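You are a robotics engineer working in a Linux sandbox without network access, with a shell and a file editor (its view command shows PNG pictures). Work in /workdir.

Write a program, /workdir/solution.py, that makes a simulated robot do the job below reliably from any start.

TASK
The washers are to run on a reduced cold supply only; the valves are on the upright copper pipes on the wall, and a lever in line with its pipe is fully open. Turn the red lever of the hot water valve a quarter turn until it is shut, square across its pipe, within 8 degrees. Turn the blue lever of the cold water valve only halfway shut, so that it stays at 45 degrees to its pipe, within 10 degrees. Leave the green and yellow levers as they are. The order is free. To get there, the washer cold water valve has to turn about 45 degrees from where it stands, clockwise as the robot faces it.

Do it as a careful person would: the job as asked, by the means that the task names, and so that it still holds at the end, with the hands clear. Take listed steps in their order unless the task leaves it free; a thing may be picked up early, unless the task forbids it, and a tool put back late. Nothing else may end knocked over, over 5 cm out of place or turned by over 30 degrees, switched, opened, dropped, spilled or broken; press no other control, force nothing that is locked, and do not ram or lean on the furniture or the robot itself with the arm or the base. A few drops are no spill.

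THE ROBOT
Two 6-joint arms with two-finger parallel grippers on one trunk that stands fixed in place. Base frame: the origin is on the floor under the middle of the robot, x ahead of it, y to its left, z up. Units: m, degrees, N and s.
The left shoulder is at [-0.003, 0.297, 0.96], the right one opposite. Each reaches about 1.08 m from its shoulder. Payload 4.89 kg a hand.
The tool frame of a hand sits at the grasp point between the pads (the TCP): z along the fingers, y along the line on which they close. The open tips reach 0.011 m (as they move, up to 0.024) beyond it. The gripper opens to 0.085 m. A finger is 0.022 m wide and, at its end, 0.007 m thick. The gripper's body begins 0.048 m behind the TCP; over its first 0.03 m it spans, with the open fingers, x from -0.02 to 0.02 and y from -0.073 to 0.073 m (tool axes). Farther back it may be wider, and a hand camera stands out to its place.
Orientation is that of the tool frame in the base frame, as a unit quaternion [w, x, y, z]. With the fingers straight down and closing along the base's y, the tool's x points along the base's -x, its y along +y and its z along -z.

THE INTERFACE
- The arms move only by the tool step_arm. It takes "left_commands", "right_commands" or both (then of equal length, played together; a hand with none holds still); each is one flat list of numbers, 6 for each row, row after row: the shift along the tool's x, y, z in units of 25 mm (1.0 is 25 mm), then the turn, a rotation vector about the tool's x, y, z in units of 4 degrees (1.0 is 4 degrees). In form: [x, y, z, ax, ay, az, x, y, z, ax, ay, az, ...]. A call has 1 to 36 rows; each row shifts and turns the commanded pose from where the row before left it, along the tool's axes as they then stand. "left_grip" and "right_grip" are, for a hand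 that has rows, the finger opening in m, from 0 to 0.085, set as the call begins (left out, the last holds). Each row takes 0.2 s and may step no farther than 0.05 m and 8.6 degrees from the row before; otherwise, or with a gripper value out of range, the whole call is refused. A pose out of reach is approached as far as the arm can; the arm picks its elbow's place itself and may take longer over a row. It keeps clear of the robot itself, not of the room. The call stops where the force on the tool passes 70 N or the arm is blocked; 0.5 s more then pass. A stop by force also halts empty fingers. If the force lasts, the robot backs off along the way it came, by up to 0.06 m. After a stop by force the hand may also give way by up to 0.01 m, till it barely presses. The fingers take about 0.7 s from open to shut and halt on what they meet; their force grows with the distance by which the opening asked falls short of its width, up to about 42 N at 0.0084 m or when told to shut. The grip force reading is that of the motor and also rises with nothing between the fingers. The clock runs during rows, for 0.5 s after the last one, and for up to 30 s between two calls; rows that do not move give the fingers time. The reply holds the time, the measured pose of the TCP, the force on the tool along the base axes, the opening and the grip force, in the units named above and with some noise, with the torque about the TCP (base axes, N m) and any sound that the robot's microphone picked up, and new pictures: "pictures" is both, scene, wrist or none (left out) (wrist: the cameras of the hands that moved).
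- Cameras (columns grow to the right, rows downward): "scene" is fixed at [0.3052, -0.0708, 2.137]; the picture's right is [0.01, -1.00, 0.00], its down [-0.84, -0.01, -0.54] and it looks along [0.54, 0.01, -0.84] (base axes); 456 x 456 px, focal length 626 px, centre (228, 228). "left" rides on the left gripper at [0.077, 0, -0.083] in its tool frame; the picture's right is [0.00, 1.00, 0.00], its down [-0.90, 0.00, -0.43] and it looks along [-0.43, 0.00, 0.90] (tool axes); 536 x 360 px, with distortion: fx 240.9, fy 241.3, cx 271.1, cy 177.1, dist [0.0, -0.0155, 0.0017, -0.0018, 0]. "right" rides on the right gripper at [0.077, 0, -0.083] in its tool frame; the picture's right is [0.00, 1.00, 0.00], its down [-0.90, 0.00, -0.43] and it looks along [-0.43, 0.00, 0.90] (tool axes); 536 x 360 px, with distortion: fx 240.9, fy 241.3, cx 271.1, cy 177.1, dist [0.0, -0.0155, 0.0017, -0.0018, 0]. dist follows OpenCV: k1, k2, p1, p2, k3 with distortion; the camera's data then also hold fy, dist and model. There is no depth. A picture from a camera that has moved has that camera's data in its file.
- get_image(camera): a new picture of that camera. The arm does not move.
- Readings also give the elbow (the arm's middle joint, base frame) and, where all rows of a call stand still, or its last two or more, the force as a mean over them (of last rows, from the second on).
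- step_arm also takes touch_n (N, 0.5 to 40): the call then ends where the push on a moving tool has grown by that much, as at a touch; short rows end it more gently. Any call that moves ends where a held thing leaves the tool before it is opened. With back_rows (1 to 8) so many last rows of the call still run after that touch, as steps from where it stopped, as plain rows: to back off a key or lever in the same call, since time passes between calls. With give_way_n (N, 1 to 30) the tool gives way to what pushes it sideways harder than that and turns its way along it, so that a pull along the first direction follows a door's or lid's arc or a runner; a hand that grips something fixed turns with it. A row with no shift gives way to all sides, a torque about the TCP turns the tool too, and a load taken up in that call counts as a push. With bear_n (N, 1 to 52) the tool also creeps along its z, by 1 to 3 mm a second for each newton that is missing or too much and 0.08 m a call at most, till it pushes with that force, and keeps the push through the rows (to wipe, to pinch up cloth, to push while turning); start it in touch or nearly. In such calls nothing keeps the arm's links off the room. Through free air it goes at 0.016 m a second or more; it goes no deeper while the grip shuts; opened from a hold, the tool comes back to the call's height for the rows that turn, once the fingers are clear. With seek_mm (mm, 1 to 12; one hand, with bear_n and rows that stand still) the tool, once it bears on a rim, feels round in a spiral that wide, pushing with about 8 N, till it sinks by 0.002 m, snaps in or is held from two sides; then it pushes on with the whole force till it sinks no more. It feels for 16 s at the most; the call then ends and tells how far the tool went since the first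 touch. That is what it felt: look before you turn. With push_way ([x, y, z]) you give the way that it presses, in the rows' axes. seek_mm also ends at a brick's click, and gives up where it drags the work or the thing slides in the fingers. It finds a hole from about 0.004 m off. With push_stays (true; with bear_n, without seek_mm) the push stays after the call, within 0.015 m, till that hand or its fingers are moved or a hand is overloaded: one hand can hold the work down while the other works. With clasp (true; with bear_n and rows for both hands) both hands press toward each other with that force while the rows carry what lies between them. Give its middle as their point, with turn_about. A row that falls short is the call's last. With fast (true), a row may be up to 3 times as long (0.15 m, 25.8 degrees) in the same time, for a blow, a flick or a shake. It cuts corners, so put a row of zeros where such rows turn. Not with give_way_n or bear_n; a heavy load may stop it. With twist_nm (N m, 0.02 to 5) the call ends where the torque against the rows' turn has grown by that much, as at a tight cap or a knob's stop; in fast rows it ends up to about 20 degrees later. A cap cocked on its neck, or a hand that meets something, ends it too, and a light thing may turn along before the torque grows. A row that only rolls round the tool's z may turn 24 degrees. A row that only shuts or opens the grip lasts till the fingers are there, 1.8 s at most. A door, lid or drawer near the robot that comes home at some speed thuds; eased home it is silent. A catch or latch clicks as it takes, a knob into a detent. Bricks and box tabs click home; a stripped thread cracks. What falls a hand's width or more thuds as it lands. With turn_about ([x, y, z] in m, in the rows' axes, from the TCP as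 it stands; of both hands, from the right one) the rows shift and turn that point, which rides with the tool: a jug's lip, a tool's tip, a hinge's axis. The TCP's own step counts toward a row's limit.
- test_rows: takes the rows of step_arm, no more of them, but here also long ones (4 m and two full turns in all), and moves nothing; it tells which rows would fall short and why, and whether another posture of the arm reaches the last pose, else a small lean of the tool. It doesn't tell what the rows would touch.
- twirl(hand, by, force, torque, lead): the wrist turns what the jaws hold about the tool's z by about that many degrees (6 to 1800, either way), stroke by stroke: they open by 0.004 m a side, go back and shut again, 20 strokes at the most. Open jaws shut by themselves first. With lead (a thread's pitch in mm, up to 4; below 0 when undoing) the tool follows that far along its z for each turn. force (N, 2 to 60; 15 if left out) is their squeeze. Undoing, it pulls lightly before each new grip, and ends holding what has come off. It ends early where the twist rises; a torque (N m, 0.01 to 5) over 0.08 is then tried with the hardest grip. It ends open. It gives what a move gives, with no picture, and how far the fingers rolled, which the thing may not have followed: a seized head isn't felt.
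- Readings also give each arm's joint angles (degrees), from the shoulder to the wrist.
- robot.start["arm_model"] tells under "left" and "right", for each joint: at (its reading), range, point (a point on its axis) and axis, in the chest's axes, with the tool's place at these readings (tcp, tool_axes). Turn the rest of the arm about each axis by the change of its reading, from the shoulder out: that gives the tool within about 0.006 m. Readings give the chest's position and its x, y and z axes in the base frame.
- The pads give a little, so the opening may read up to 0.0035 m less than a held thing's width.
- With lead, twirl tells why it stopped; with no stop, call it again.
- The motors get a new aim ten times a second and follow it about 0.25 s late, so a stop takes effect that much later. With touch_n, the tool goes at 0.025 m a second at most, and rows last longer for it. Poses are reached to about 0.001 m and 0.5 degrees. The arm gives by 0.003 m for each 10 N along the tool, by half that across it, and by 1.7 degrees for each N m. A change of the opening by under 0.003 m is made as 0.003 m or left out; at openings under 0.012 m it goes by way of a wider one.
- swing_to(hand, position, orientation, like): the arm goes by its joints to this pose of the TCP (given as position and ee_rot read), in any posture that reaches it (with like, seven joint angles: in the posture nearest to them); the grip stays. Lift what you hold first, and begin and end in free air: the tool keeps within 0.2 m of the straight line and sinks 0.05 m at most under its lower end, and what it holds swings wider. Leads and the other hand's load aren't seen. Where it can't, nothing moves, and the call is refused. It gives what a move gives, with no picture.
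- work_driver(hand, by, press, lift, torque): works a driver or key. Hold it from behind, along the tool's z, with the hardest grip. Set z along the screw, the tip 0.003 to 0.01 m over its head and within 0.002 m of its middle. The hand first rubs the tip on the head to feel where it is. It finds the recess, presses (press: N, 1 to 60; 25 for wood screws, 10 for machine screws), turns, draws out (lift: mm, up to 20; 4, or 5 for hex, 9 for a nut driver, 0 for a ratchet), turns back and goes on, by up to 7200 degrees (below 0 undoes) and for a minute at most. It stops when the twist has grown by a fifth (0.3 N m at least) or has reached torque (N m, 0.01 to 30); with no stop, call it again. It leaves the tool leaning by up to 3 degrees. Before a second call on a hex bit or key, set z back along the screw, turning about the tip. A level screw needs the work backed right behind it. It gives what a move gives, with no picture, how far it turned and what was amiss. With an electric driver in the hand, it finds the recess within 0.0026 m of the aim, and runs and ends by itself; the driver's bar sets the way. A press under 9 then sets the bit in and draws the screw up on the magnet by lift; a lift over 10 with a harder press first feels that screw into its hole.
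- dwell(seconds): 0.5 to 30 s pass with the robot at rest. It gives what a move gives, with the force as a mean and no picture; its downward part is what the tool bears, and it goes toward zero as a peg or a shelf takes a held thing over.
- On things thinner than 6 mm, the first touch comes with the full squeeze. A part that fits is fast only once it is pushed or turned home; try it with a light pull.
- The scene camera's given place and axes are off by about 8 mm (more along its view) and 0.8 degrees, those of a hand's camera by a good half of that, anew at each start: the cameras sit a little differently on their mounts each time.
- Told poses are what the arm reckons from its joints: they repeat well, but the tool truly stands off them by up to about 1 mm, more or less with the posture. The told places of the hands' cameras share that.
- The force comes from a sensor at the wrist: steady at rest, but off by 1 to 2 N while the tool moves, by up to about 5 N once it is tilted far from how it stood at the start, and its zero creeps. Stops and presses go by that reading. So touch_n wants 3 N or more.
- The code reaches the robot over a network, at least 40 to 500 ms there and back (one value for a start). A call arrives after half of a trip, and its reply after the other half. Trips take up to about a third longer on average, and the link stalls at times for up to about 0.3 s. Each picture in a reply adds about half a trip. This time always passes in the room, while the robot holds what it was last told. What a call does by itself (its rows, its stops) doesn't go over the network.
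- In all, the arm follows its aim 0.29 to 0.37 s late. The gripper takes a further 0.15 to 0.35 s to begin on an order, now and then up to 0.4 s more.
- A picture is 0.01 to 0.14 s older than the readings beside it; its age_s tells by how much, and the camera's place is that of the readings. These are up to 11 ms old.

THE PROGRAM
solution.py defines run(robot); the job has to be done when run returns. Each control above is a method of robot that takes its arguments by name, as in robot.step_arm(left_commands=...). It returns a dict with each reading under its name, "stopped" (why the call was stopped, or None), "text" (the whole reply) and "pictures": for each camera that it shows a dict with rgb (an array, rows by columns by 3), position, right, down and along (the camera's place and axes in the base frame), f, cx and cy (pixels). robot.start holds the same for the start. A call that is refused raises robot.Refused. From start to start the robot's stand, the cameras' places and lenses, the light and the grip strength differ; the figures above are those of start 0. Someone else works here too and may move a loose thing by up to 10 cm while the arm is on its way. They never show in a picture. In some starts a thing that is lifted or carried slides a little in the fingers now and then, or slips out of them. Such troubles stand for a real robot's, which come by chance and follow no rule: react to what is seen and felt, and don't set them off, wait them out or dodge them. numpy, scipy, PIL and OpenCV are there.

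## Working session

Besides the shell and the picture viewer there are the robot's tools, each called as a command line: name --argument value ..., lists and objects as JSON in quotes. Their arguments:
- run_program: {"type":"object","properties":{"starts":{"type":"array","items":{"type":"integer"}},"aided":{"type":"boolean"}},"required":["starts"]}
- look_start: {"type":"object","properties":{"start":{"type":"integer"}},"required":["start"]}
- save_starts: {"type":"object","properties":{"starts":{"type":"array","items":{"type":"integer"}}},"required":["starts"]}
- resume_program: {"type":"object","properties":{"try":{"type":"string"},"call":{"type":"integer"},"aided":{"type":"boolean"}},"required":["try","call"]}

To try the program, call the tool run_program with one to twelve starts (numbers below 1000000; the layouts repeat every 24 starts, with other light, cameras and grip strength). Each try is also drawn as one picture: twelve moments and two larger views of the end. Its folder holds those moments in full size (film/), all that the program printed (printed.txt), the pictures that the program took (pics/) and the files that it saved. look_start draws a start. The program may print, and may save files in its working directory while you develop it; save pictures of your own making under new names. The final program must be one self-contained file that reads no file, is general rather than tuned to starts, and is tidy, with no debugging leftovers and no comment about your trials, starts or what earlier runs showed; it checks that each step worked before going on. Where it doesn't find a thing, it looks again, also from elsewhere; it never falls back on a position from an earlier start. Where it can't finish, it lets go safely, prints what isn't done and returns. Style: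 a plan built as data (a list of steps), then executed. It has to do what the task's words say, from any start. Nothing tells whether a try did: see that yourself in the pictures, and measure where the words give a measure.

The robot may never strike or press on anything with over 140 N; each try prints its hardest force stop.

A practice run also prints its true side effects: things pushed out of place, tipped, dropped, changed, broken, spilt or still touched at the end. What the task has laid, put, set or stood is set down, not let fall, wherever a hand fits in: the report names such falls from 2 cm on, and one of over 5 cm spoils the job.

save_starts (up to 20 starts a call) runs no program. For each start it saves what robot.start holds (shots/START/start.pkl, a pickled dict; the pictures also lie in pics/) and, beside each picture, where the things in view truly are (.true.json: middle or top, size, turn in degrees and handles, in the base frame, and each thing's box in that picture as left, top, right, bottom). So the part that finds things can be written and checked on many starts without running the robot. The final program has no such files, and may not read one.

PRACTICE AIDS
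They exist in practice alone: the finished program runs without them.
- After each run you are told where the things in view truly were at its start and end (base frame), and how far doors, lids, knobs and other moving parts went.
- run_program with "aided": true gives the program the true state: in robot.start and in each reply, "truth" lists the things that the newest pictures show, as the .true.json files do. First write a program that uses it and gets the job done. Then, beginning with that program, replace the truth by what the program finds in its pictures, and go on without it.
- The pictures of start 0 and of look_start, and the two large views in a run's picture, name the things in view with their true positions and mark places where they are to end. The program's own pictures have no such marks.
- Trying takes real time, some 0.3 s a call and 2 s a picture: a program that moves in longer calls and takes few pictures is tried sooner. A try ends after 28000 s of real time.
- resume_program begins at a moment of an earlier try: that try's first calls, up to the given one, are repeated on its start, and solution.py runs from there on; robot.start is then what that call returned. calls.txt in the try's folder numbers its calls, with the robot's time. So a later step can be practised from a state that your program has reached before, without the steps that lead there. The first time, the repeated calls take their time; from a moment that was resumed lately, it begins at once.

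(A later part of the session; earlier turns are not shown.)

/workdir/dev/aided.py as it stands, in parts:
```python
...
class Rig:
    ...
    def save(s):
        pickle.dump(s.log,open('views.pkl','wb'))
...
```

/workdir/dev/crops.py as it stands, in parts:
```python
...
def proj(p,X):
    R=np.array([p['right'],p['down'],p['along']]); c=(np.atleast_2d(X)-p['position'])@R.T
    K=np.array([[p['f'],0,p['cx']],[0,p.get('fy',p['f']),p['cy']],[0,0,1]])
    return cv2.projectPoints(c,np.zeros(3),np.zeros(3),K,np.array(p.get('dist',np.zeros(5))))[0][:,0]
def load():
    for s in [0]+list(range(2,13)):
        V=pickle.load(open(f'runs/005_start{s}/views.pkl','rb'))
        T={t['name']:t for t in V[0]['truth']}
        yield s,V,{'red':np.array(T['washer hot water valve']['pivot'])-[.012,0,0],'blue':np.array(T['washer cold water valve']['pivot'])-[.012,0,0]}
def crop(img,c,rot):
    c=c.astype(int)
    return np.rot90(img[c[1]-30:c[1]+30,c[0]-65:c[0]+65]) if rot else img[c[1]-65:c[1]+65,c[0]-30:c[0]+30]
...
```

View /workdir/dev/z.png

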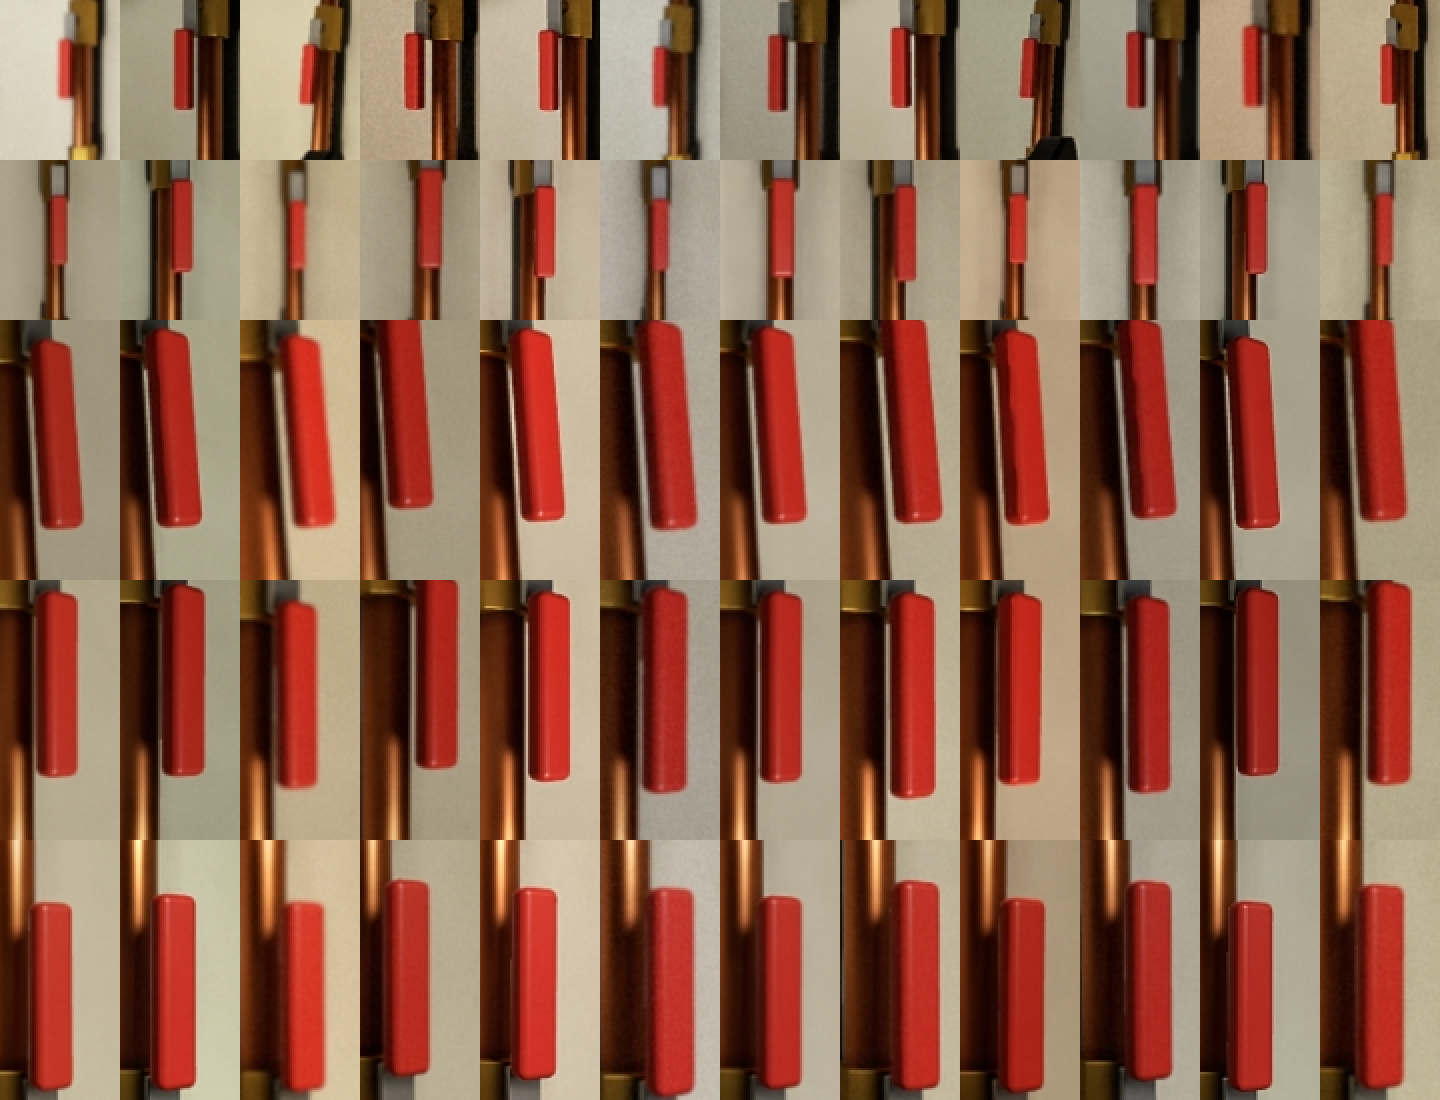

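```bash
cd /workdir; cat > solution.py <<'EOF'
"""Shut the hot water valve (red lever) and set the cold one (blue lever) halfway.

Both hand cameras find the levers on the wall. The nearer hand then measures a
lever from close by, grips it, swings it about its spindle, lets go and reads
the angle from a new picture. The plan is the list that build_plan returns.

Lengths are in m. A lever's angle is in degrees from its upright pipe,
clockwise as the robot faces it: 0 is fully open and 90 is shut.
"""
import itertools
from dataclasses import dataclass, field
from typing import Callable, Optional

import cv2
import numpy as np
from scipy.optimize import least_squares
from scipy.spatial.transform import Rotation

# The job: the angle for each lever, and how near it has to be seen to stand.
GOALS = {"red": 90.0, "blue": 45.0}
NEAR_ENOUGH = 3.5

# This make of valve. The sleeve is the coloured part of the lever.
SLEEVE_THICKNESS, SLEEVE_WIDTH, SLEEVE_LENGTH = 0.012, 0.020, 0.090
SLEEVE_ROUNDING = 0.004
SLEEVE_RADIUS = 0.075       # from the spindle to the sleeve's middle

# Handling.
GRIP_RADIUS = 0.100         # from the spindle to the fingers
GRIP_GAP = 0.008            # the TCP stays before the sleeve, so the tips clear the pipe
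CLEAR_GAP = 0.070           # from here on the fingers are clear of the lever
OPEN = 0.085
HELD_OPENING = (0.012, 0.026)
TOUCH_FORCE = 10.0
TURN_PER_ROW = 3.0
TURN_PER_CALL = 30.0
TURN_DONE = 0.8
MOST_LEAD = 14.0            # the aim may lead the lever by this angle, which caps the force

# The rows of step_arm: their units, and the most that one row is asked to do.
SHIFT_UNIT, TURN_UNIT = 0.025, 4.0
ROW_SHIFT, ROW_TURN, MOST_ROWS = 0.035, 7.5, 36
STILL = [0.0] * 6

# Hand poses, mirrored for the two hands. FACING points the fingers ahead, camera below.
SIDE = {"left": 1.0, "right": -1.0}
FACING = Rotation.from_euler("y", 90, degrees=True)
# Places by the trunk to search from: x, y outward, z, yaw inward, pitch down.
LOOKOUTS = [(0.40, 0.22, 1.38, 15, 25), (0.38, 0.15, 1.42, 0, 20),
            (0.38, 0.28, 1.30, 25, 30), (0.38, 0.20, 1.45, 10, 0)]
# Looks at a lever: yaw inward, pitch down, roll, and the sleeve's place in the tool
# frame. Side looks keep off glare and the hand's shadow; the rolls show the mount's error.
CLOSE_LOOKS = [(20, 10, 90, (0, 0, 0.10)), (42, 25, 0, (0, 0, 0.10)),
               (0, 0, -90, (-0.035, 0, 0.08)), (25, 25, -45, (0, 0, 0.11)),
               (30, 15, 50, (0, 0, 0.12))]
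CHECK_LOOKS = [(25, 25, 0, (0, 0, 0.10)), (0, 25, 0, (0, 0, 0.14)),
               (35, 10, 0, (0, 0, 0.12))]

# Vision.
LEAST_COLOUR = 0.25         # a sleeve's colour strength, against the wall's brightness
MOST_RAY_MISS = 0.025
MOST_MISFIT = 1.2           # px, between a seen outline and the sleeve's
MOUNT_SPREAD = np.array([0.005] * 3 + [np.radians(0.5)] * 3)
LOOKS_NEEDED = 3
MOST_TRIES = 3


class StepFailed(Exception):
    """A step's own check found that it did not work."""


# ---------------------------------------------------------------- geometry

@dataclass(frozen=True)
class Pose:
    place: np.ndarray
    axes: Rotation

    def to_base(self, points):
        return self.place + self.axes.apply(points)

    def to_local(self, points):
        return self.axes.inv().apply(points - self.place)


@dataclass(frozen=True)
class Lever:
    pivot: np.ndarray       # on the spindle's axis, in the plane of the sleeve's middle
    wall: Rotation          # x into the wall, z up the pipe
    angle: float

    def frame(self, angle):
        """The lever's frame (z along it) if it stood at this angle."""
        return Pose(self.pivot, self.wall * Rotation.from_euler("x", angle, degrees=True))

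    def middle(self):
        return self.frame(self.angle).to_base([0, 0, SLEEVE_RADIUS])

    def grip_pose(self, angle, gap=GRIP_GAP):
        frame = self.frame(angle)
        return Pose(frame.to_base([-gap, 0, GRIP_RADIUS]), frame.axes * FACING)

    def angle_of(self, point):
        _, left, up = self.frame(0).to_local(point)
        return float(np.degrees(np.arctan2(-left, up)))


def hand_axes(hand, yaw, pitch, roll=0):
    side = SIDE[hand]
    return Rotation.from_euler("ZYX", [-side * yaw, pitch, side * roll], degrees=True) * FACING


def lookout_pose(hand, lookout):
    x, y, z, yaw, pitch = lookout
    return Pose(np.array([x, SIDE[hand] * y, z]), hand_axes(hand, yaw, pitch))


def look_pose(hand, lever, look):
    yaw, pitch, roll, sleeve_in_tool = look
    axes = lever.wall * hand_axes(hand, yaw, pitch, roll)
    return Pose(lever.middle() - axes.apply(sleeve_in_tool), axes)


def rows_needed(start, end):
    shift = np.linalg.norm(end.place - start.place)
    turn = np.degrees((start.axes.inv() * end.axes).magnitude())
    return max(1, int(np.ceil(max(shift / ROW_SHIFT, turn / ROW_TURN))))


def straight_path(start, end, count):
    turn = (start.axes.inv() * end.axes).as_rotvec()
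    return [Pose(start.place + part * (end.place - start.place),
                 start.axes * Rotation.from_rotvec(part * turn))
            for part in np.linspace(0, 1, count + 1)]


def rows_along(path):
    rows = []
    for here, there in zip(path, path[1:]):
        rows += (here.to_local(there.place) / SHIFT_UNIT).tolist()
        rows += ((here.axes.inv() * there.axes).as_rotvec(degrees=True) / TURN_UNIT).tolist()
    return rows


# ------------------------------------------------------------------ vision

@dataclass(frozen=True)
class Patch:
    """A patch of a lever's colour in one picture."""
    camera: Pose
    focal: float
    outline: np.ndarray     # undistorted, on the plane 1 m before the camera

    def ray(self):
        (x, y), _, _ = cv2.minAreaRect(self.outline.astype(np.float32))
        ray = self.camera.axes.apply([x, y, 1.0])
        return ray / np.linalg.norm(ray)

    def miss(self, point):
        """How far the line of sight through the patch passes from a point."""
        return np.linalg.norm(np.cross(point - self.camera.place, self.ray()))

    def size_error(self, point):
        """How unlike a sleeve the patch would be at that point; under 1 it may be one."""
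        _, sides, _ = cv2.minAreaRect(self.outline.astype(np.float32))
        width, length = np.sort(sides) * self.camera.to_local(point)[2]
        return max(abs(length / SLEEVE_LENGTH - 1) / 0.3, abs(width / SLEEVE_WIDTH - 1) / 0.7)


def colour_strength(rgb, colour):
    """How red or blue each pixel is, with the wall taken for white."""
    image = cv2.GaussianBlur(np.asarray(rgb, np.float32), (0, 0), 0.7)
    brightness = image.sum(axis=2)
    white = np.median(image[brightness >= np.median(brightness)], axis=0)
    r, g, b = np.moveaxis(image / np.maximum(white, 1.0), 2, 0)
    if colour == "red":
        return r - g - 2 * np.maximum(g - b, 0)     # the last term takes out copper
    return np.minimum(b - r, 2 * (b - g))


def find_patches(picture, colour):
    """All whole patches of that colour, each outlined where the colour has faded by half."""
    zoom, margin, points = 3, 4, 80
    strength = colour_strength(picture["rgb"], colour)
    axes = np.column_stack([picture["right"], picture["down"], picture["along"]])
    camera = Pose(np.array(picture["position"], float), Rotation.from_matrix(axes))
    lens = np.array([[picture["f"], 0, picture["cx"]],
                     [0, picture.get("fy", picture["f"]), picture["cy"]], [0, 0, 1]])
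    distortion = np.array(picture.get("dist", [0] * 5), float)
    count, labels, stats, _ = cv2.connectedComponentsWithStats(np.uint8(strength > LEAST_COLOUR))
    patches = []
    for label in range(1, count):
        x, y, w, h, area = stats[label]
        if area < 30 or min(x, y, strength.shape[1] - x - w, strength.shape[0] - y - h) == 0:
            continue
        left, top = max(x - margin, 0), max(y - margin, 0)
        window = strength[top:y + h + margin, left:x + w + margin]
        fine = cv2.resize(window, None, fx=zoom, fy=zoom, interpolation=cv2.INTER_LINEAR)
        level = 0.5 * np.median(strength[labels == label])
        contours, _ = cv2.findContours(np.uint8(fine > level), cv2.RETR_EXTERNAL,
                                       cv2.CHAIN_APPROX_NONE)
        contour = max(contours, key=cv2.contourArea)
        contour = contour[np.linspace(0, len(contour), points, endpoint=False).astype(int)]
        pixels = (contour + 0.5) / zoom + [left, top]
        outline = cv2.undistortPoints(pixels, lens, distortion)[:, 0]
        patches.append(Patch(camera, picture["f"], outline))
    return patches


def triangulate(patches):
    """The sleeve's middle, from the two patches that agree best on one; or None."""
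    best, least_error = None, np.inf
    for pair in itertools.combinations(patches, 2):
        rays = [patch.ray() for patch in pair]
        if rays[0] @ rays[1] > np.cos(np.radians(10)):
            continue
        across = [np.eye(3) - np.outer(ray, ray) for ray in rays]
        point = np.linalg.solve(sum(across), sum(a @ p.camera.place for a, p in zip(across, pair)))
        errors = [patch.size_error(point) for patch in pair] + [pair[0].miss(point) / MOST_RAY_MISS]
        if max(errors) < 1 and sum(errors) < least_error:
            best, least_error = point, sum(errors)
    return best


def outline_misfit(patch, lever, mount):
    """How far each outline point lies outside the sleeve, a rounded box, in px.

    mount is the camera's shift and turn from its told pose, in its own axes.
    """
    camera = Pose(patch.camera.to_base(mount[:3]),
                  patch.camera.axes * Rotation.from_rotvec(mount[3:]))
    half = np.array([SLEEVE_THICKNESS, SLEEVE_WIDTH, SLEEVE_LENGTH]) / 2 - SLEEVE_ROUNDING
    box = np.array(list(itertools.product((-1, 1), repeat=3))) * half + [0, 0, SLEEVE_RADIUS]
    box = camera.to_local(lever.frame(lever.angle).to_base(box))
    corners = box[:, :2] / box[:, 2:]
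    chords = (corners[:, None] - corners)[~np.eye(8, dtype=bool)]
    headings = np.r_[np.arctan2(chords[:, 0], -chords[:, 1]), np.radians(np.arange(0, 360, 15))]
    normals = np.array([np.cos(headings), np.sin(headings)])
    reach = corners @ normals
    reach += SLEEVE_ROUNDING / box[:, 2:] * np.sqrt(1 + reach ** 2)
    return patch.focal * (patch.outline @ normals - reach.max(axis=0)).max(axis=1)


def mean_misfit(patch, lever, mount):
    return float(np.abs(outline_misfit(patch, lever, mount)).mean())


def fit_lever(patches, guess):
    """The lever and the camera's mount that together explain one camera's patches."""
    def unpack(values):
        return (Lever(guess.pivot + values[:3] / 1000, guess.wall, guess.angle + values[3]),
                values[4:] * MOUNT_SPREAD)

    def residuals(values):
        misfits = [outline_misfit(patch, *unpack(values)) / 3 for patch in patches]
        return np.concatenate(misfits + [values[4:]])

    return unpack(least_squares(residuals, np.zeros(10), max_nfev=40).x)


def fit_angle(patch, lever, mount):
    """The lever, turned about its known spindle to where it explains the patch best."""
    def turned(angle):
        return Lever(lever.pivot, lever.wall, float(angle))

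    def misfit(angle):
        return np.square(outline_misfit(patch, turned(angle), mount)).mean()

    rough = min(np.arange(-20, 111, 5), key=misfit)
    return turned(min(rough + np.arange(-4, 4.1, 0.2), key=misfit))


# -------------------------------------------------------------------- arms

class Arms:
    """Moves the hands and keeps the newest readings."""

    def __init__(self, robot):
        self.robot = robot
        self.reading = robot.start

    def pose(self, hand):
        w, x, y, z = self.reading[f"{hand}_ee_rot"]
        return Pose(np.array(self.reading[f"{hand}_position"]), Rotation.from_quat([x, y, z, w]))

    def opening(self, hand):
        return self.reading[f"{hand}_opening"]

    def picture(self, hand):
        return self.robot.get_image(camera=hand)["pictures"][hand]

    def play(self, rows, **options):
        """Play rows (a flat list for each hand) to their end."""
        size = 6 * MOST_ROWS
        for first in range(0, max(map(len, rows.values())), size):
            commands = {f"{hand}_commands": rows[hand][first:first + size] for hand in rows}
            self.reading = self.robot.step_arm(**commands, **options)
            if self.reading["stopped"]:
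                raise StepFailed(f"the arm was stopped: {self.reading['stopped']}")

    def move(self, goals, within=0.01, **options):
        """Take each hand straight to its goal pose."""
        for _ in range(3):
            count = max(rows_needed(self.pose(hand), goal) for hand, goal in goals.items())
            self.play({hand: rows_along(straight_path(self.pose(hand), goal, count)) + STILL
                       for hand, goal in goals.items()}, **options)
            if all(self.is_at(hand, goal, within) for hand, goal in goals.items()):
                return
        raise StepFailed("a hand did not reach its pose")

    def is_at(self, hand, goal, within):
        pose = self.pose(hand)
        return (np.linalg.norm(pose.place - goal.place) < within
                and (pose.axes.inv() * goal.axes).magnitude() < np.radians(2))

    def set_grip(self, hand, opening):
        """Work the fingers and wait until they rest."""
        self.play({hand: STILL}, **{f"{hand}_grip": opening})
        for _ in range(3):
            before = self.opening(hand)
            self.play({hand: STILL})
            if abs(self.opening(hand) - before) < 0.001:
                break


# ------------------------------------------------------------------- steps

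@dataclass
class Job:
    """What the steps have found out so far."""
    arms: Arms
    levers: dict = field(default_factory=dict)      # colour: Lever
    hands: dict = field(default_factory=dict)       # colour: the hand that works it
    mounts: dict = field(default_factory=dict)      # hand: its camera's mount error


def find(job, colour):
    """Locate the levers roughly with both hand cameras, from one lookout after another."""
    if colour in job.levers:
        return
    patches = {each: [] for each in GOALS}
    for lookout in LOOKOUTS:
        job.arms.move({hand: lookout_pose(hand, lookout) for hand in SIDE})
        for hand in SIDE:
            picture = job.arms.picture(hand)
            for each in GOALS:
                patches[each] += find_patches(picture, each)
        middles = {each: triangulate(patches[each]) for each in GOALS}
        middles = {each: middle for each, middle in middles.items() if middle is not None}
        if len(middles) == len(GOALS):
            break
EOF
cat > dev/evalv.py <<'EOF'
import sys,time; sys.path.insert(0,'.'); sys.path.insert(0,'dev')
import numpy as np, solution as S
from solution import *
from crops import load
np.set_printoptions(precision=1,suppress=True,linewidth=200)
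E=[]
for s,V,P in load():
    M={}
    for col,h,idx,chk in(('red','right',(1,2,3),4),('blue','left',(5,6,7),8)):
        t0=time.time()
        ps=[p for hh in SIDE for p in find_patches(V[0]['pictures'][hh],col)]
        m=triangulate(ps); M[col]=m
        g=Lever(m-[0,0,.075],Rotation.identity(),0.)
        pp=[min(find_patches(V[i]['pictures'][h],col),key=lambda p:p.miss(m)) for i in idx]
        L,mt=fit_lever(pp,g)
        c=min(find_patches(V[chk]['pictures'][h],col),key=lambda p:p.size_error(L.frame(GOALS[col]).to_base([0,0,.075])))
        A=fit_angle(c,L,mt)
        tr=90-[t for t in V[chk]['truth'] if ('hot' if col=='red' else 'cold') in t['name']][0]['now']
        E.append(np.r_[(L.pivot-P[col])*1000,L.angle,A.angle-tr])
        print(s,col,len(ps),(g.pivot-P[col])*1000,'fit',E[-1],'mis',np.array([mean_misfit(p,L,mt) for p in pp]+[mean_misfit(c,A,mt)]),'sz %.1f'%max(p.size_error(m) for p in pp),'%.1fs'%(time.time()-t0),end=' ' if col=='blue' else '\n')
    d=M['blue']-M['red']; print('yaw %.1f'%np.degrees(np.arctan2(-d[0],d[1])))
E=np.array(E); print(np.round(E.mean(0),2).tolist(),np.round(E.std(0),2).tolist())
EOF
python3 dev/evalv.py
```

```text
0 red 2 [  9.2  -0.2 -14.4] fit [ -6.   -3.3 -10.1   0.   -8.2] mis [1.5 1.4 1.2 3.6] sz 0.5 0.2s
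0 blue 3 [ 11.1   1.7 -13.8] fit [-7.7  6.1 -9.3  0.7 -3. ] mis [2.3 2.  0.9 2.1] sz 0.4 0.1s yaw -0.5
2 red 2 [ -0.    0.4 -11.7] fit [-8.4 -4.5 -9.9  0.  -8.8] mis [1.8 1.6 1.3 3.9] sz 0.4 0.1s
2 blue 6 [  1.    1.2 -11.2] fit [-8.9  5.6 -9.3  0.3 -2.6] mis [2.4 2.2 1.  2. ] sz 0.5 0.1s yaw -0.3
3 red 2 [13.5 -1.1 -8.6] fit [  3.8  -8.7 -11.2  -0.9  -8.6] mis [7.4 7.5 1.1 4.9] sz 0.4 0.1s
3 blue 6 [14.9  3.  -9.3] fit [  2.1   9.9 -11.3   1.    0.2] mis [7.1 7.2 1.  2.4] sz 0.4 0.1s yaw -0.4
4 red 2 [-14.3   6.4 -12.4] fit [ -7.9  -4.1 -10.7   0.1  -8.1] mis [1.6 1.7 1.  3.9] sz 0.6 0.1s
4 blue 7 [-14.1   0.7 -11.7] fit [ -9.5   5.2 -10.8   0.5  -2.8] mis [2.4 2.2 1.  2.1] sz 0.6 0.1s yaw -0.0
5 red 2 [ 4.3  5.4 -8.8] fit [-7.8 -3.6 -9.   0.1 -8.4] mis [1.6 1.7 1.  3.7] sz 0.4 0.1s
5 blue 5 [ 2.4  5.6 -7.8] fit [-9.5 13.  -8.8  2.4 -2.4] mis [6.9 2.7 1.5 2.3] sz 0.5 0.1s yaw 0.5
6 red 2 [ 0.1 -0.5 -5.8] fit [-9.9 -4.7 -9.6  0.1 -8.4] mis [1.7 1.4 1.1 4.2] sz 0.3 0.1s
6 blue 3 [-3.5  2.9 -5.1] fit [-12.3  13.5  -8.5   2.   -2.6] mis [7.1 2.7 1.2 2.4] sz 0.5 0.2s yaw 0.9
7 red 2 [-5.4  0.6 -8.5] fit [ -7.6  -4.7 -10.6   0.1  -8.5] mis [1.7 1.6 1.2 3.8] sz 0.5 0.1s
7 blue 6 [-2.4 -0.9 -8.4] fit [ -9.2   6.  -11.1   0.7  -3. ] mis [2.4 2.1 0.9 2.2] sz 0.4 0.1s yaw -0.8
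8 red 2 [-4.6  3.3 -9. ] fit [-10.8  -5.3  -9.4  -0.3  -8.6] mis [1.6 1.5 1.3 4.3] sz 0.3 0.1s
8 blue 4 [-10.7   2.5  -7.9] fit [ -8.4   6.  -11.8   0.3  -3. ] mis [2.4 2.1 0.9 2.2] sz 0.6 0.1s yaw 1.6
9 red 2 [ 15.7  -1.  -17.2] fit [ -7.4  -4.  -10.4   0.3  -8.4] mis [1.4 1.4 1.2 3.9] sz 0.3 0.1s
9 blue 16 [ 12.8   3.8 -15.7] fit [-6.5 11.3 -8.6  2.2 -3.7] mis [7.1 2.9 1.2 2. ] sz 0.4 0.1s yaw 0.7
10 red 2 [-8.9  2.6 -7.5] fit [-8.3 -5.5 -9.2 -0.3 -8.2] mis [1.7 1.8 1.2 4. ] sz 0.5 0.1s
10 blue 2 [-7.   1.5 -8.6] fit [ -7.8   4.7 -10.3   0.4  -3.5] mis [2.3 2.1 0.5 2.2] sz 0.5 0.1s yaw -0.5
11 red 2 [ -5.9  -4.6 -12. ] fit [-7.  -3.7 -9.9  0.1 -8.4] mis [1.8 1.6 1.2 3.7] sz 0.6 0.1s
11 blue 6 [  2.5  -5.2 -12.6] fit [-9.3  5.4 -9.7  0.1 -3.3] mis [2.3 2.2 0.9 2.1] sz 0.4 0.1s yaw -2.2
12 red 2 [  6.2   6.  -11.2] fit [ -9.   -4.3 -10.4   0.2  -8.8] mis [1.6 1.6 1.1 4.2] sz 0.3 0.1s
12 blue 5 [ -1.6   9.3 -11.4] fit [ -9.8  13.4 -11.2   1.8  -3.7] mis [7.2 3.1 1.7 2.3] sz 0.5 0.1s yaw 2.0
[-7.63, 1.82, -10.04, 0.5, -5.62] [3.47, 7.01, 0.9, 0.8, 2.92]
```

```bash
cd /workdir; cat > dev/dims.py <<'EOF'
import sys,time; sys.path.insert(0,'.'); sys.path.insert(0,'dev')
import numpy as np, solution as S
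from solution import *
from crops import load
np.set_printoptions(precision=1,suppress=True,linewidth=200)
X=[]
for s,V,P in load():
    for col,h,idx in(('red','right',(1,2,3,4)),('blue','left',(5,6,7,8))):
        data=[]
        for i in idx:
            tr=90-[t for t in V[i]['truth'] if ('hot' if col=='red' else 'cold') in t['name']][0]['now']
            L=Lever(P[col],Rotation.identity(),tr)
            data.append((min(find_patches(V[i]['pictures'][h],col),key=lambda p:p.miss(L.middle())/.025+p.size_error(L.middle())),L))
        def res(v):
            S.SLEEVE_THICKNESS,S.SLEEVE_WIDTH,S.SLEEVE_LENGTH,S.SLEEVE_ROUNDING,S.SLEEVE_RADIUS=v[:5]/1000
            return np.concatenate([outline_misfit(p,Lever(L.pivot+[v[5]/1000,0,0],L.wall,L.angle),v[6:]*MOUNT_SPREAD)/3 for p,L in data]+[v[6:]])
        r=least_squares(res,np.r_[12,19,80,3,68,0,np.zeros(6)],diff_step=None)
        X.append(r.x)
        print(s,col,r.x[:6],r.x[6:9]*5,r.x[9:]*.5,np.abs(r.fun[:-6]*3).reshape(4,-1).mean(1))
X=np.array(X);print(np.median(X,0),X.std(0))
EOF
python3 dev/dims.py
```

```text
0 red [ 9.4 16.1 78.9  4.  65.5 -1.3] [  1.6   0.8 -12.7] [-0.2  0.  -0. ] [0.4 0.3 0.3 0.5]
0 blue [ 3.6 14.7 76.2  0.  66.2 -0.8] [-3.3  3.3  0.2] [ 0.  -0.2 -0.1] [0.4 0.5 0.7 1.8]
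2 red [ 7.7 16.1 78.8  3.5 65.5 -2. ] [-0.6  2.1 -5.2] [-0.  -0.1 -0.2] [0.5 0.3 0.2 0.5]
2 blue [ 6.5 15.1 77.   2.8 66.5 -2.3] [-1.5  1.7  1.4] [ 0.1 -0.2 -0.1] [0.4 0.3 0.9 1.8]
3 red [ 9.1 15.8 78.2  4.1 65.4 -2.1] [ 1.4 -2.6 -9.3] [0.  0.  0.2] [0.3 0.2 0.3 0.5]
3 blue [ 7.8 14.8 77.4  3.5 65.9 -2.5] [-4.7  0.4  1. ] [ 0.2 -0.3 -0. ] [0.4 0.4 0.8 1.8]
4 red [ 8.3 15.9 78.3  3.5 65.1 -2.4] [-6.   5.1 -3.1] [-0.2 -0.2 -0. ] [0.3 0.3 0.3 0.5]
4 blue [ 7.  15.2 78.1  3.1 65.3 -4.1] [ 3.4 -1.1 -4. ] [ 0.1 -0.  -0.2] [0.4 0.2 0.8 1.6]
5 red [ 8.  16.5 79.7  3.7 65.9 -1.2] [ -3.2   0.6 -10. ] [ 0.1 -0.1 -0.3] [0.6 0.4 0.3 0.7]
5 blue [ 6.2 15.4 78.1  2.7 65.8 -3.7] [-5.6 -1.9 -5.4] [ 0.1 -0.3 -0.2] [0.3 0.2 0.9 1.7]
6 red [ 7.7 16.2 80.   4.3 65.4 -1.8] [-1.1 -2.6  5.1] [ 0.1 -0.1 -0.1] [0.5 0.3 0.3 0.5]
6 blue [ 2.3 14.  77.2 -2.2 65.5 -4. ] [-0.6 -4.3  2.8] [ 0.3 -0.2 -0.3] [0.4 0.3 0.9 1.9]
7 red [ 8.4 15.4 77.2  3.7 65.3 -1.2] [-0.4 -0.7 -2.5] [-0.1 -0.  -0. ] [0.3 0.2 0.2 0.4]
7 blue [ 4.  15.5 78.2  2.4 65.  -3.2] [ 0.3 -1.5  2.3] [ 0.2 -0.2 -0.3] [0.3 0.2 1.  1.8]
8 red [ 8.4 16.  80.4  3.6 65.3 -2.9] [-3.8 -4.2  3.1] [ 0.1 -0.1  0.1] [0.6 0.3 0.3 0.6]
8 blue [ 7.4 14.5 75.9  3.3 64.7 -2. ] [ 2.7 -0.7  2.9] [ 0.2 -0.  -0.1] [0.4 0.2 0.8 1.7]
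9 red [10.  16.1 78.8  4.9 65.3 -1.2] [ 0.4 -1.6 -4.1] [-0.  -0.  -0.2] [0.5 0.4 0.2 0.3]
9 blue [-3.3 17.4 79.9 -0.7 65.9 -2.5] [-5.8  4.2 -8.6] [ 0.1 -0.4  0.2] [0.4 0.5 1.3 2. ]
10 red [ 7.9 15.8 78.2  3.5 65.8 -0.5] [-4.1 -3.   1.7] [ 0.3 -0.2  0.3] [0.6 0.3 0.2 0.7]
10 blue [ 6.6 15.9 79.4  2.8 65.4 -2.3] [1.1 3.  1.6] [ 0.1 -0.2 -0. ] [0.5 0.4 1.1 1.9]
11 red [ 7.5 16.1 78.5  3.3 65.6 -1.7] [  1.4   2.  -10.5] [-0.1  0.  -0.1] [0.4 0.3 0.3 0.5]
11 blue [ 6.4 15.3 77.8  2.8 65.9 -2. ] [2.4 5.  3.5] [ 0.1 -0.1  0.1] [0.3 0.5 0.8 1.7]
12 red [ 8.4 16.  79.8  3.7 65.1 -2.3] [-3.1  0.6  2.1] [-0.  -0.2 -0.1] [0.4 0.2 0.3 0.5]
12 blue [ 6.4 14.5 75.3  2.8 64.9 -3.1] [-3.4  0.5  5.1] [ 0.1 -0.3  0.1] [0.3 0.3 0.8 1.7]
[ 7.6 15.8 78.2  3.4 65.5 -2.2 -0.2  0.1  0.1  0.2 -0.3 -0.1] [2.7 0.7 1.3 1.6 0.4 0.9 0.6 0.5 1.1 0.3 0.2 0.3]
```

```bash
cd /workdir; cat > dev/over.py <<'EOF'
import sys,time; sys.path.insert(0,'.'); sys.path.insert(0,'dev')
import numpy as np, solution as S
from solution import *
from crops import load,proj
from PIL import Image
rows=[]
for s,V,P in load():
    if s!=2: continue
    for col,h,idx in(('red','right',(1,2,3,4)),('blue','left',(5,6,7,8))):
        row=[]
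        for i in idx:
            tr=90-[t for t in V[i]['truth'] if ('hot' if col=='red' else 'cold') in t['name']][0]['now']
            L=Lever(P[col],Rotation.identity(),tr); pic=V[i]['pictures'][h]
            p=min(find_patches(pic,col),key=lambda p:p.miss(L.middle())/.025+p.size_error(L.middle()))
            u=proj(pic,p.camera.to_base(np.c_[p.outline,np.ones(len(p.outline))]))
            c=u.mean(0).astype(int)-60
            im=cv2.resize(pic['rgb'][c[1]:c[1]+120,c[0]:c[0]+120],None,fx=3,fy=3,interpolation=cv2.INTER_CUBIC)
            for q in (u-c)*3: cv2.circle(im,tuple(q.astype(int)),1,(0,255,0),-1)
            row.append(im)
        rows.append(np.hstack(row))
Image.fromarray(np.vstack(rows)).save('dev/z.png')
EOF
python3 dev/over.py
```

```text
(no output)
```

View /workdir/dev/z.png

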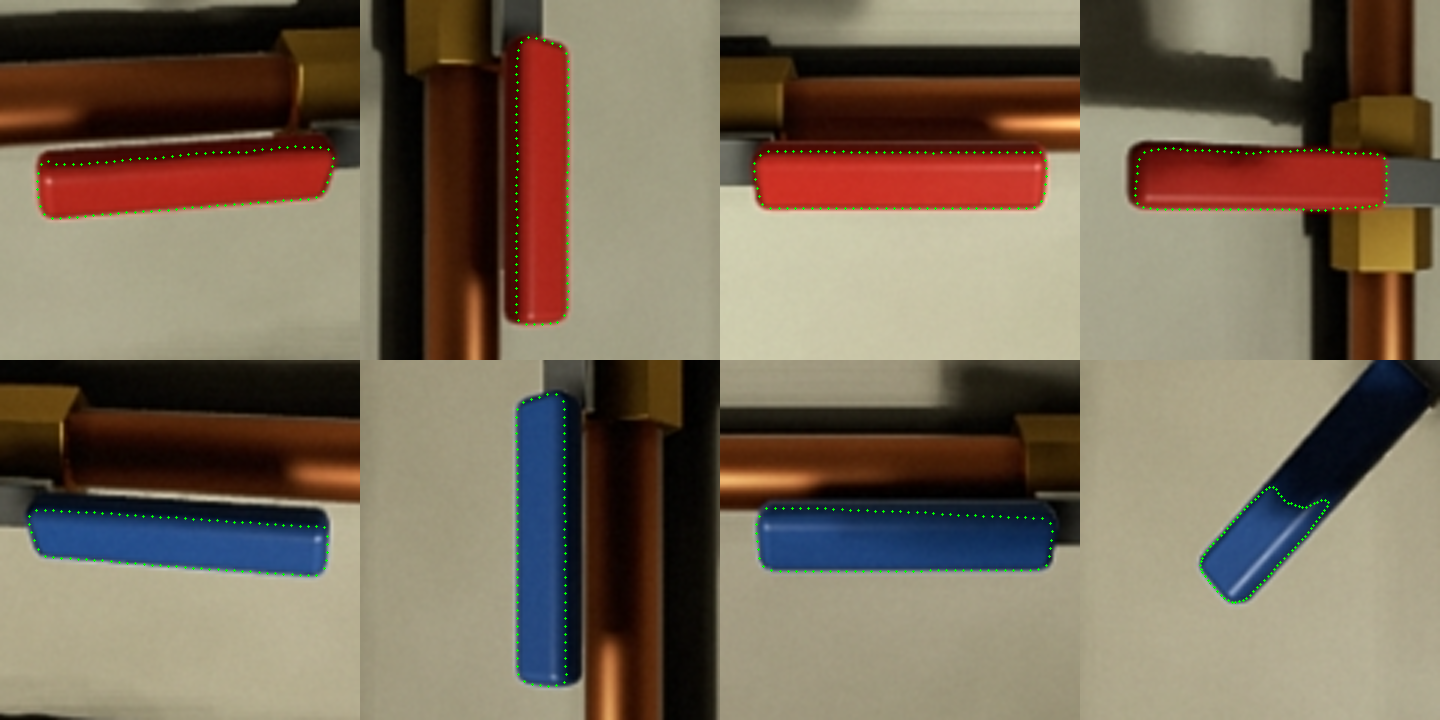

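```bash
cd /workdir; cat > dev/maps.py <<'EOF'
import sys,time; sys.path.insert(0,'.'); sys.path.insert(0,'dev')
import numpy as np, cv2
from crops import load,proj,crop
from PIL import Image
def cs(rgb,colour,eps):
    image = cv2.GaussianBlur(np.asarray(rgb, np.float32), (0, 0), 0.7)
    brightness = image.sum(axis=2)
    white = np.median(image[brightness >= np.median(brightness)], axis=0)
    im=image/white
    r, g, b = np.moveaxis(im, 2, 0)
    s= r - g - 2 * np.maximum(g - b, 0) if colour=='red' else np.minimum(b - r, 2 * (b - g))
    return s/(im.max(2)+eps)
def show(m):
    o=np.repeat(np.uint8(np.clip(m,0,1)*255)[...,None],3,2); o[m>0.33,1]=np.uint8(np.clip(o[m>0.33,1]*1.+80,0,255)); return o
cols=[]
for s,V,P in load():
    col=[]
    for c,i,h,rot,eps in(('red',0,'left',0,.3),('red',0,'right',0,.3),('red',2,'right',0,.3),('red',3,'right',1,.3),('blue',0,'right',0,.15),('blue',6,'left',0,.15)):
        p=V[i]['pictures'][h]
        im=crop(show(cs(p['rgb'],c,eps)),proj(p,P[c]+[0,0,.065])[0],rot)
        col.append(im[35:-35] if i==0 else im[5:-5])
    cols.append(np.vstack(col))
Image.fromarray(cv2.resize(np.hstack(cols),None,fx=2,fy=2,interpolation=cv2.INTER_NEAREST)).save('dev/z.png')
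EOF
python3 dev/maps.py
```

```text
(no output)
```

View /workdir/dev/z.png

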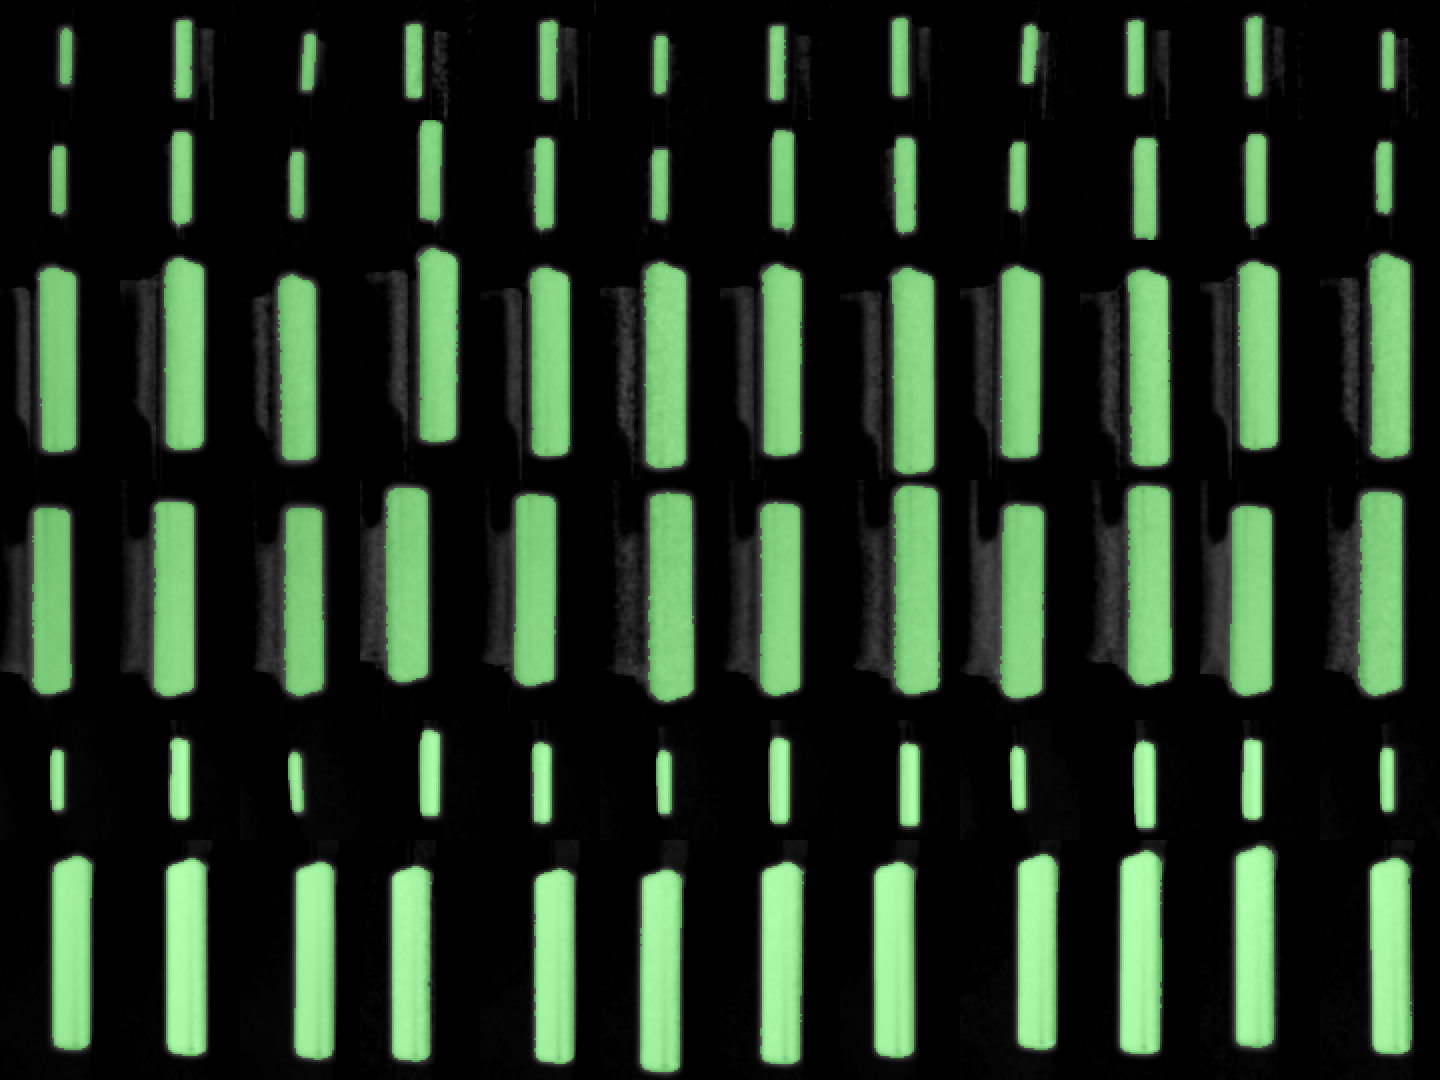

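```bash
cd /workdir; python3 - <<'EOF'
s=open('solution.py').read()
s=s.replace('''    """How red or blue each pixel is, with the wall taken for white."""''','''    """How purely red or blue each pixel is, in light or shade, with the wall taken for white."""''')
s=s.replace('''    r, g, b = np.moveaxis(image / np.maximum(white, 1.0), 2, 0)
    if colour == "red":
        return r - g - 2 * np.maximum(g - b, 0)     # the last term takes out copper
    return np.minimum(b - r, 2 * (b - g))
''','''    image /= np.maximum(white, 1.0)
    r, g, b = np.moveaxis(image, 2, 0)
    if colour == "red":
        copper = 2 * np.maximum(g - b, 0)
        return (r - g - copper) / (image.max(axis=2) + 0.3)
    return np.minimum(b - r, 2 * (b - g)) / (image.max(axis=2) + 0.15)
''')
s=s.replace("LEAST_COLOUR = 0.25         # a sleeve's colour strength, against the wall's brightness","LEAST_COLOUR = 0.33")
s=s.replace("level = 0.5 * np.median","level = 0.55 * np.median")
open('solution.py','w').write(s)
EOF
python3 dev/dims.py | cut -c1-120
```

```text
0 red [10.8 16.6 79.1  4.  65.3 -0.5] [  1.9   1.1 -13.1] [-0.2  0.  -0. ] [0.4 0.2 0.3 0.5]
0 blue [ 9.9 15.3 77.5  3.3 65.7  1.1] [-3.8  3.1  0.4] [-0.  -0.1 -0.2] [0.4 0.4 0.6 0.8]
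2 red [10.7 16.8 78.8  4.  65.3 -0.6] [-0.2  2.1 -4.3] [-0.1 -0.1 -0.1] [0.3 0.3 0.2 0.4]
2 blue [10.5 16.6 78.2  4.6 66.3 -0.5] [-1.8  1.9  1.8] [ 0.  -0.1  0. ] [0.3 0.1 0.6 0.8]
3 red [ 9.6 16.2 78.3  3.2 65.2 -1.3] [  1.8  -2.4 -10.4] [-0.  -0.   0.2] [0.4 0.3 0.4 0.5]
3 blue [ 9.2 15.7 78.1  2.8 65.5 -0.8] [-5.3  0.4  0.6] [ 0.1 -0.2 -0. ] [0.3 0.3 0.5 0.8]
4 red [ 8.9 16.5 78.4  2.2 64.9 -1.4] [-5.7  5.5 -4.2] [-0.2 -0.2 -0. ] [0.3 0.3 0.5 0.5]
4 blue [10.9 16.7 79.1  4.7 65.1 -2.2] [ 3.4 -0.5 -3.3] [0.2 0.  0.1] [0.3 0.3 0.7 0.9]
5 red [11.  17.  79.8  4.2 65.6 -0.1] [ -2.8   0.8 -10. ] [ 0.1 -0.2 -0.2] [0.5 0.3 0.3 0.6]
5 blue [10.5 15.8 78.2  3.3 65.7 -1.4] [-5.8 -1.8 -3.6] [ 0.1 -0.2 -0.1] [0.2 0.3 0.4 0.7]
6 red [10.6 16.8 79.9  3.7 65.2 -0.8] [-0.8 -1.9  4.9] [ 0.2 -0.1 -0. ] [0.5 0.3 0.4 0.4]
6 blue [10.9 16.7 79.6  4.7 65.  -1.7] [-0.5 -4.3  4. ] [ 0.3 -0.1 -0.2] [0.3 0.3 0.7 0.7]
7 red [10.1 16.  77.3  3.5 65.1 -0.1] [-0.1 -0.3 -2.6] [-0.  -0.1  0. ] [0.2 0.1 0.2 0.4]
7 blue [ 7.5 14.8 77.5  0.  64.9 -1.4] [-0.2 -1.4  3.3] [ 0.1 -0.1 -0.1] [0.3 0.3 0.6 0.8]
8 red [11.2 17.1 81.1  4.2 65.  -1.6] [-3.5 -3.   2.4] [ 0.4 -0.2  0.1] [0.5 0.3 0.3 0.5]
8 blue [ 7.6 14.2 74.7  0.1 64.7 -0.4] [ 2.4 -0.5  4.4] [ 0.1 -0.   0.1] [0.3 0.3 0.5 0.8]
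9 red [10.8 16.7 78.7  3.7 64.9 -0.3] [ 0.7 -1.3 -6. ] [-0.  -0.  -0.2] [0.3 0.2 0.4 0.4]
9 blue [10.  16.4 79.5  3.4 65.7 -0.6] [-6.4  4.1 -5.3] [ 0.  -0.3  0.2] [0.3 0.4 0.8 1.1]
10 red [10.5 16.6 78.4  3.9 65.6  0.8] [-3.8 -3.   1.8] [ 0.2 -0.2  0.3] [0.4 0.3 0.3 0.5]
10 blue [ 9.6 16.  78.9  2.7 65.2 -0.3] [0.7 3.1 3.4] [ 0.1 -0.1  0.1] [0.3 0.2 0.8 1. ]
11 red [11.  17.  79.   4.  65.3 -0.2] [  1.6   2.3 -10.9] [-0.1 -0.  -0.2] [0.4 0.1 0.3 0.5]
11 blue [ 9.3 15.2 78.4  2.5 65.5 -0.4] [1.9 5.2 2.5] [0.  0.1 0.2] [0.4 0.4 0.8 1.1]
12 red [10.1 16.7 80.2  3.4 64.7 -1.2] [-2.9  1.   1. ] [ 0.  -0.2 -0.1] [0.4 0.3 0.5 0.5]
12 blue [ 7.5 14.2 75.   0.4 64.8 -1.5] [-3.7  0.7  5.3] [ 0.1 -0.2  0.4] [0.3 0.3 0.6 0.9]
[10.3 16.6 78.5  3.5 65.2 -0.6 -0.1  0.1  0.1  0.1 -0.2 -0. ] [1.1 0.8 1.4 1.3 0.4 0.8 0.6 0.5 1.1 0.3 0.2 0.3]
```

```bash
cd /workdir; python3 - <<'EOF'
s=open('solution.py').read()
s=s.replace("= 0.012, 0.020, 0.090","= 0.011, 0.017, 0.079").replace("SLEEVE_RADIUS = 0.075","SLEEVE_RADIUS = 0.065").replace("GRIP_RADIUS = 0.100","GRIP_RADIUS = 0.088")
open('solution.py','w').write(s)
e=open('dev/evalv.py').read().replace('.075','.065').replace("key=lambda p:p.miss(m))","key=lambda p:p.miss(m)/.025+p.size_error(m))")
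open('dev/evalv.py','w').write(e)
EOF
python3 dev/evalv.py
```

```text
0 red 2 [11.9 -0.2 -5.2] fit [-0.5  0.5  0.6 -0.1  0.2] mis [0.4 0.3 0.2 0.6] sz 0.0 0.2s
0 blue 2 [14.1  2.3 -4.6] fit [-0.9  1.5  1.   0.3  0.2] mis [0.8 0.6 0.3 1. ] sz 0.2 0.2s yaw -0.6
2 red 2 [ 1.2  0.4 -1.4] fit [-1.7 -0.   0.7  0.1 -0.2] mis [0.4 0.2 0.3 0.5] sz 0.0 0.2s
2 blue 2 [ 4.3  1.8 -2.3] fit [-1.7  0.7  1.2 -0.   0.6] mis [0.7 0.4 0.3 1. ] sz 0.2 0.2s yaw -0.8
3 red 2 [16.6 -1.5  1. ] fit [-1.1 -0.3  0.3 -0.5  0.2] mis [0.7 0.4 0.3 0.9] sz 0.2 0.2s
3 blue 3 [17.6  3.   0.2] fit [-2.   0.8  0.7  0.1  0.2] mis [0.7 0.6 0.2 0.9] sz 0.4 0.2s yaw -0.3
4 red 2 [-12.8   6.   -2.3] fit [-0.8  0.3 -0.1  0.   0.1] mis [0.4 0.4 0.4 0.6] sz 0.2 0.2s
4 blue 2 [-11.8   0.9  -2.8] fit [-1.8 -0.1 -0.2 -0.1  0.2] mis [0.6 0.5 0.3 1. ] sz 0.2 0.2s yaw -0.3
5 red 2 [5.2 5.4 1.2] fit [-1.6  0.4  1.6  0.1  0. ] mis [0.3 0.2 0.2 0.5] sz 0.1 0.2s
5 blue 2 [4.9 6.3 1.3] fit [-1.6  0.5  0.5  0.3  0.6] mis [0.4 0.5 0.2 0.8] sz 0.1 0.2s yaw 0.1
6 red 2 [ 2.1 -1.   3.9] fit [-2.3 -0.2  0.8  0.1 -0.4] mis [0.4 0.2 0.3 0.5] sz 0.3 0.2s
6 blue 2 [-0.1  3.8  4.2] fit [-2.3  0.9  0.1  0.5  0.4] mis [0.6 0.6 0.5 0.9] sz 0.2 0.2s yaw 0.6
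7 red 2 [-3.9  0.5  1.3] fit [-1.1 -0.5  0.   0.1 -0.1] mis [0.5 0.3 0.2 0.6] sz 0.1 0.1s
7 blue 2 [ 0.3 -1.   0.5] fit [-1.6  0.5 -0.4  0.1  0. ] mis [0.6 0.5 0.4 0.9] sz 0.2 0.1s yaw -1.1
8 red 2 [-3.   3.   0.7] fit [-2.7 -0.3  0.9 -0.3 -0.2] mis [0.3 0.3 0.2 0.7] sz 0.3 0.2s
8 blue 2 [-8.7  3.2  0.9] fit [-1.1  1.  -1.  -0.2  0.2] mis [0.6 0.4 0.2 0.9] sz 0.2 0.2s yaw 1.5
9 red 2 [19.7 -1.1 -7.5] fit [-0.4  1.  -0.   0.6 -0.2] mis [0.3 0.2 0.4 0.5] sz 0.3 0.2s
9 blue 3 [15.7  4.4 -7. ] fit [-1.2 -0.3  1.1 -0.1 -0.3] mis [0.6 0.6 0.5 1. ] sz 0.3 0.2s yaw 1.0
10 red 2 [-7.2  2.3  2.3] fit [-1.  -1.2  1.2 -0.4  0. ] mis [0.3 0.4 0.3 0.7] sz 0.1 0.2s
10 blue 2 [-4.6  1.7  0.5] fit [-0.5  0.1  0.2  0.   0.1] mis [0.6 0.5 0.6 1.1] sz 0.1 0.2s yaw -0.7
11 red 2 [-4.2 -4.9 -1.9] fit [-0.1  1.   0.7  0.3  0.2] mis [0.3 0.2 0.3 0.4] sz 0.2 0.2s
11 blue 2 [ 5.3 -4.7 -3.5] fit [-2.1  0.4  0.7 -0.3 -0.3] mis [0.9 0.7 0.4 1.3] sz 0.2 0.2s yaw -2.5
12 red 2 [ 8.8  5.6 -1.6] fit [-1.9  0.3  0.3  0.2 -0.4] mis [0.5 0.5 0.3 0.6] sz 0.4 0.2s
12 blue 3 [ 1.3  9.5 -2.4] fit [-2.6  0.4 -0.9 -0.7 -0.3] mis [0.7 0.6 0.3 1. ] sz 0.1 0.2s yaw 1.9
[-1.45, 0.3, 0.41, 0.01, 0.03] [0.7, 0.58, 0.64, 0.31, 0.28]
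```

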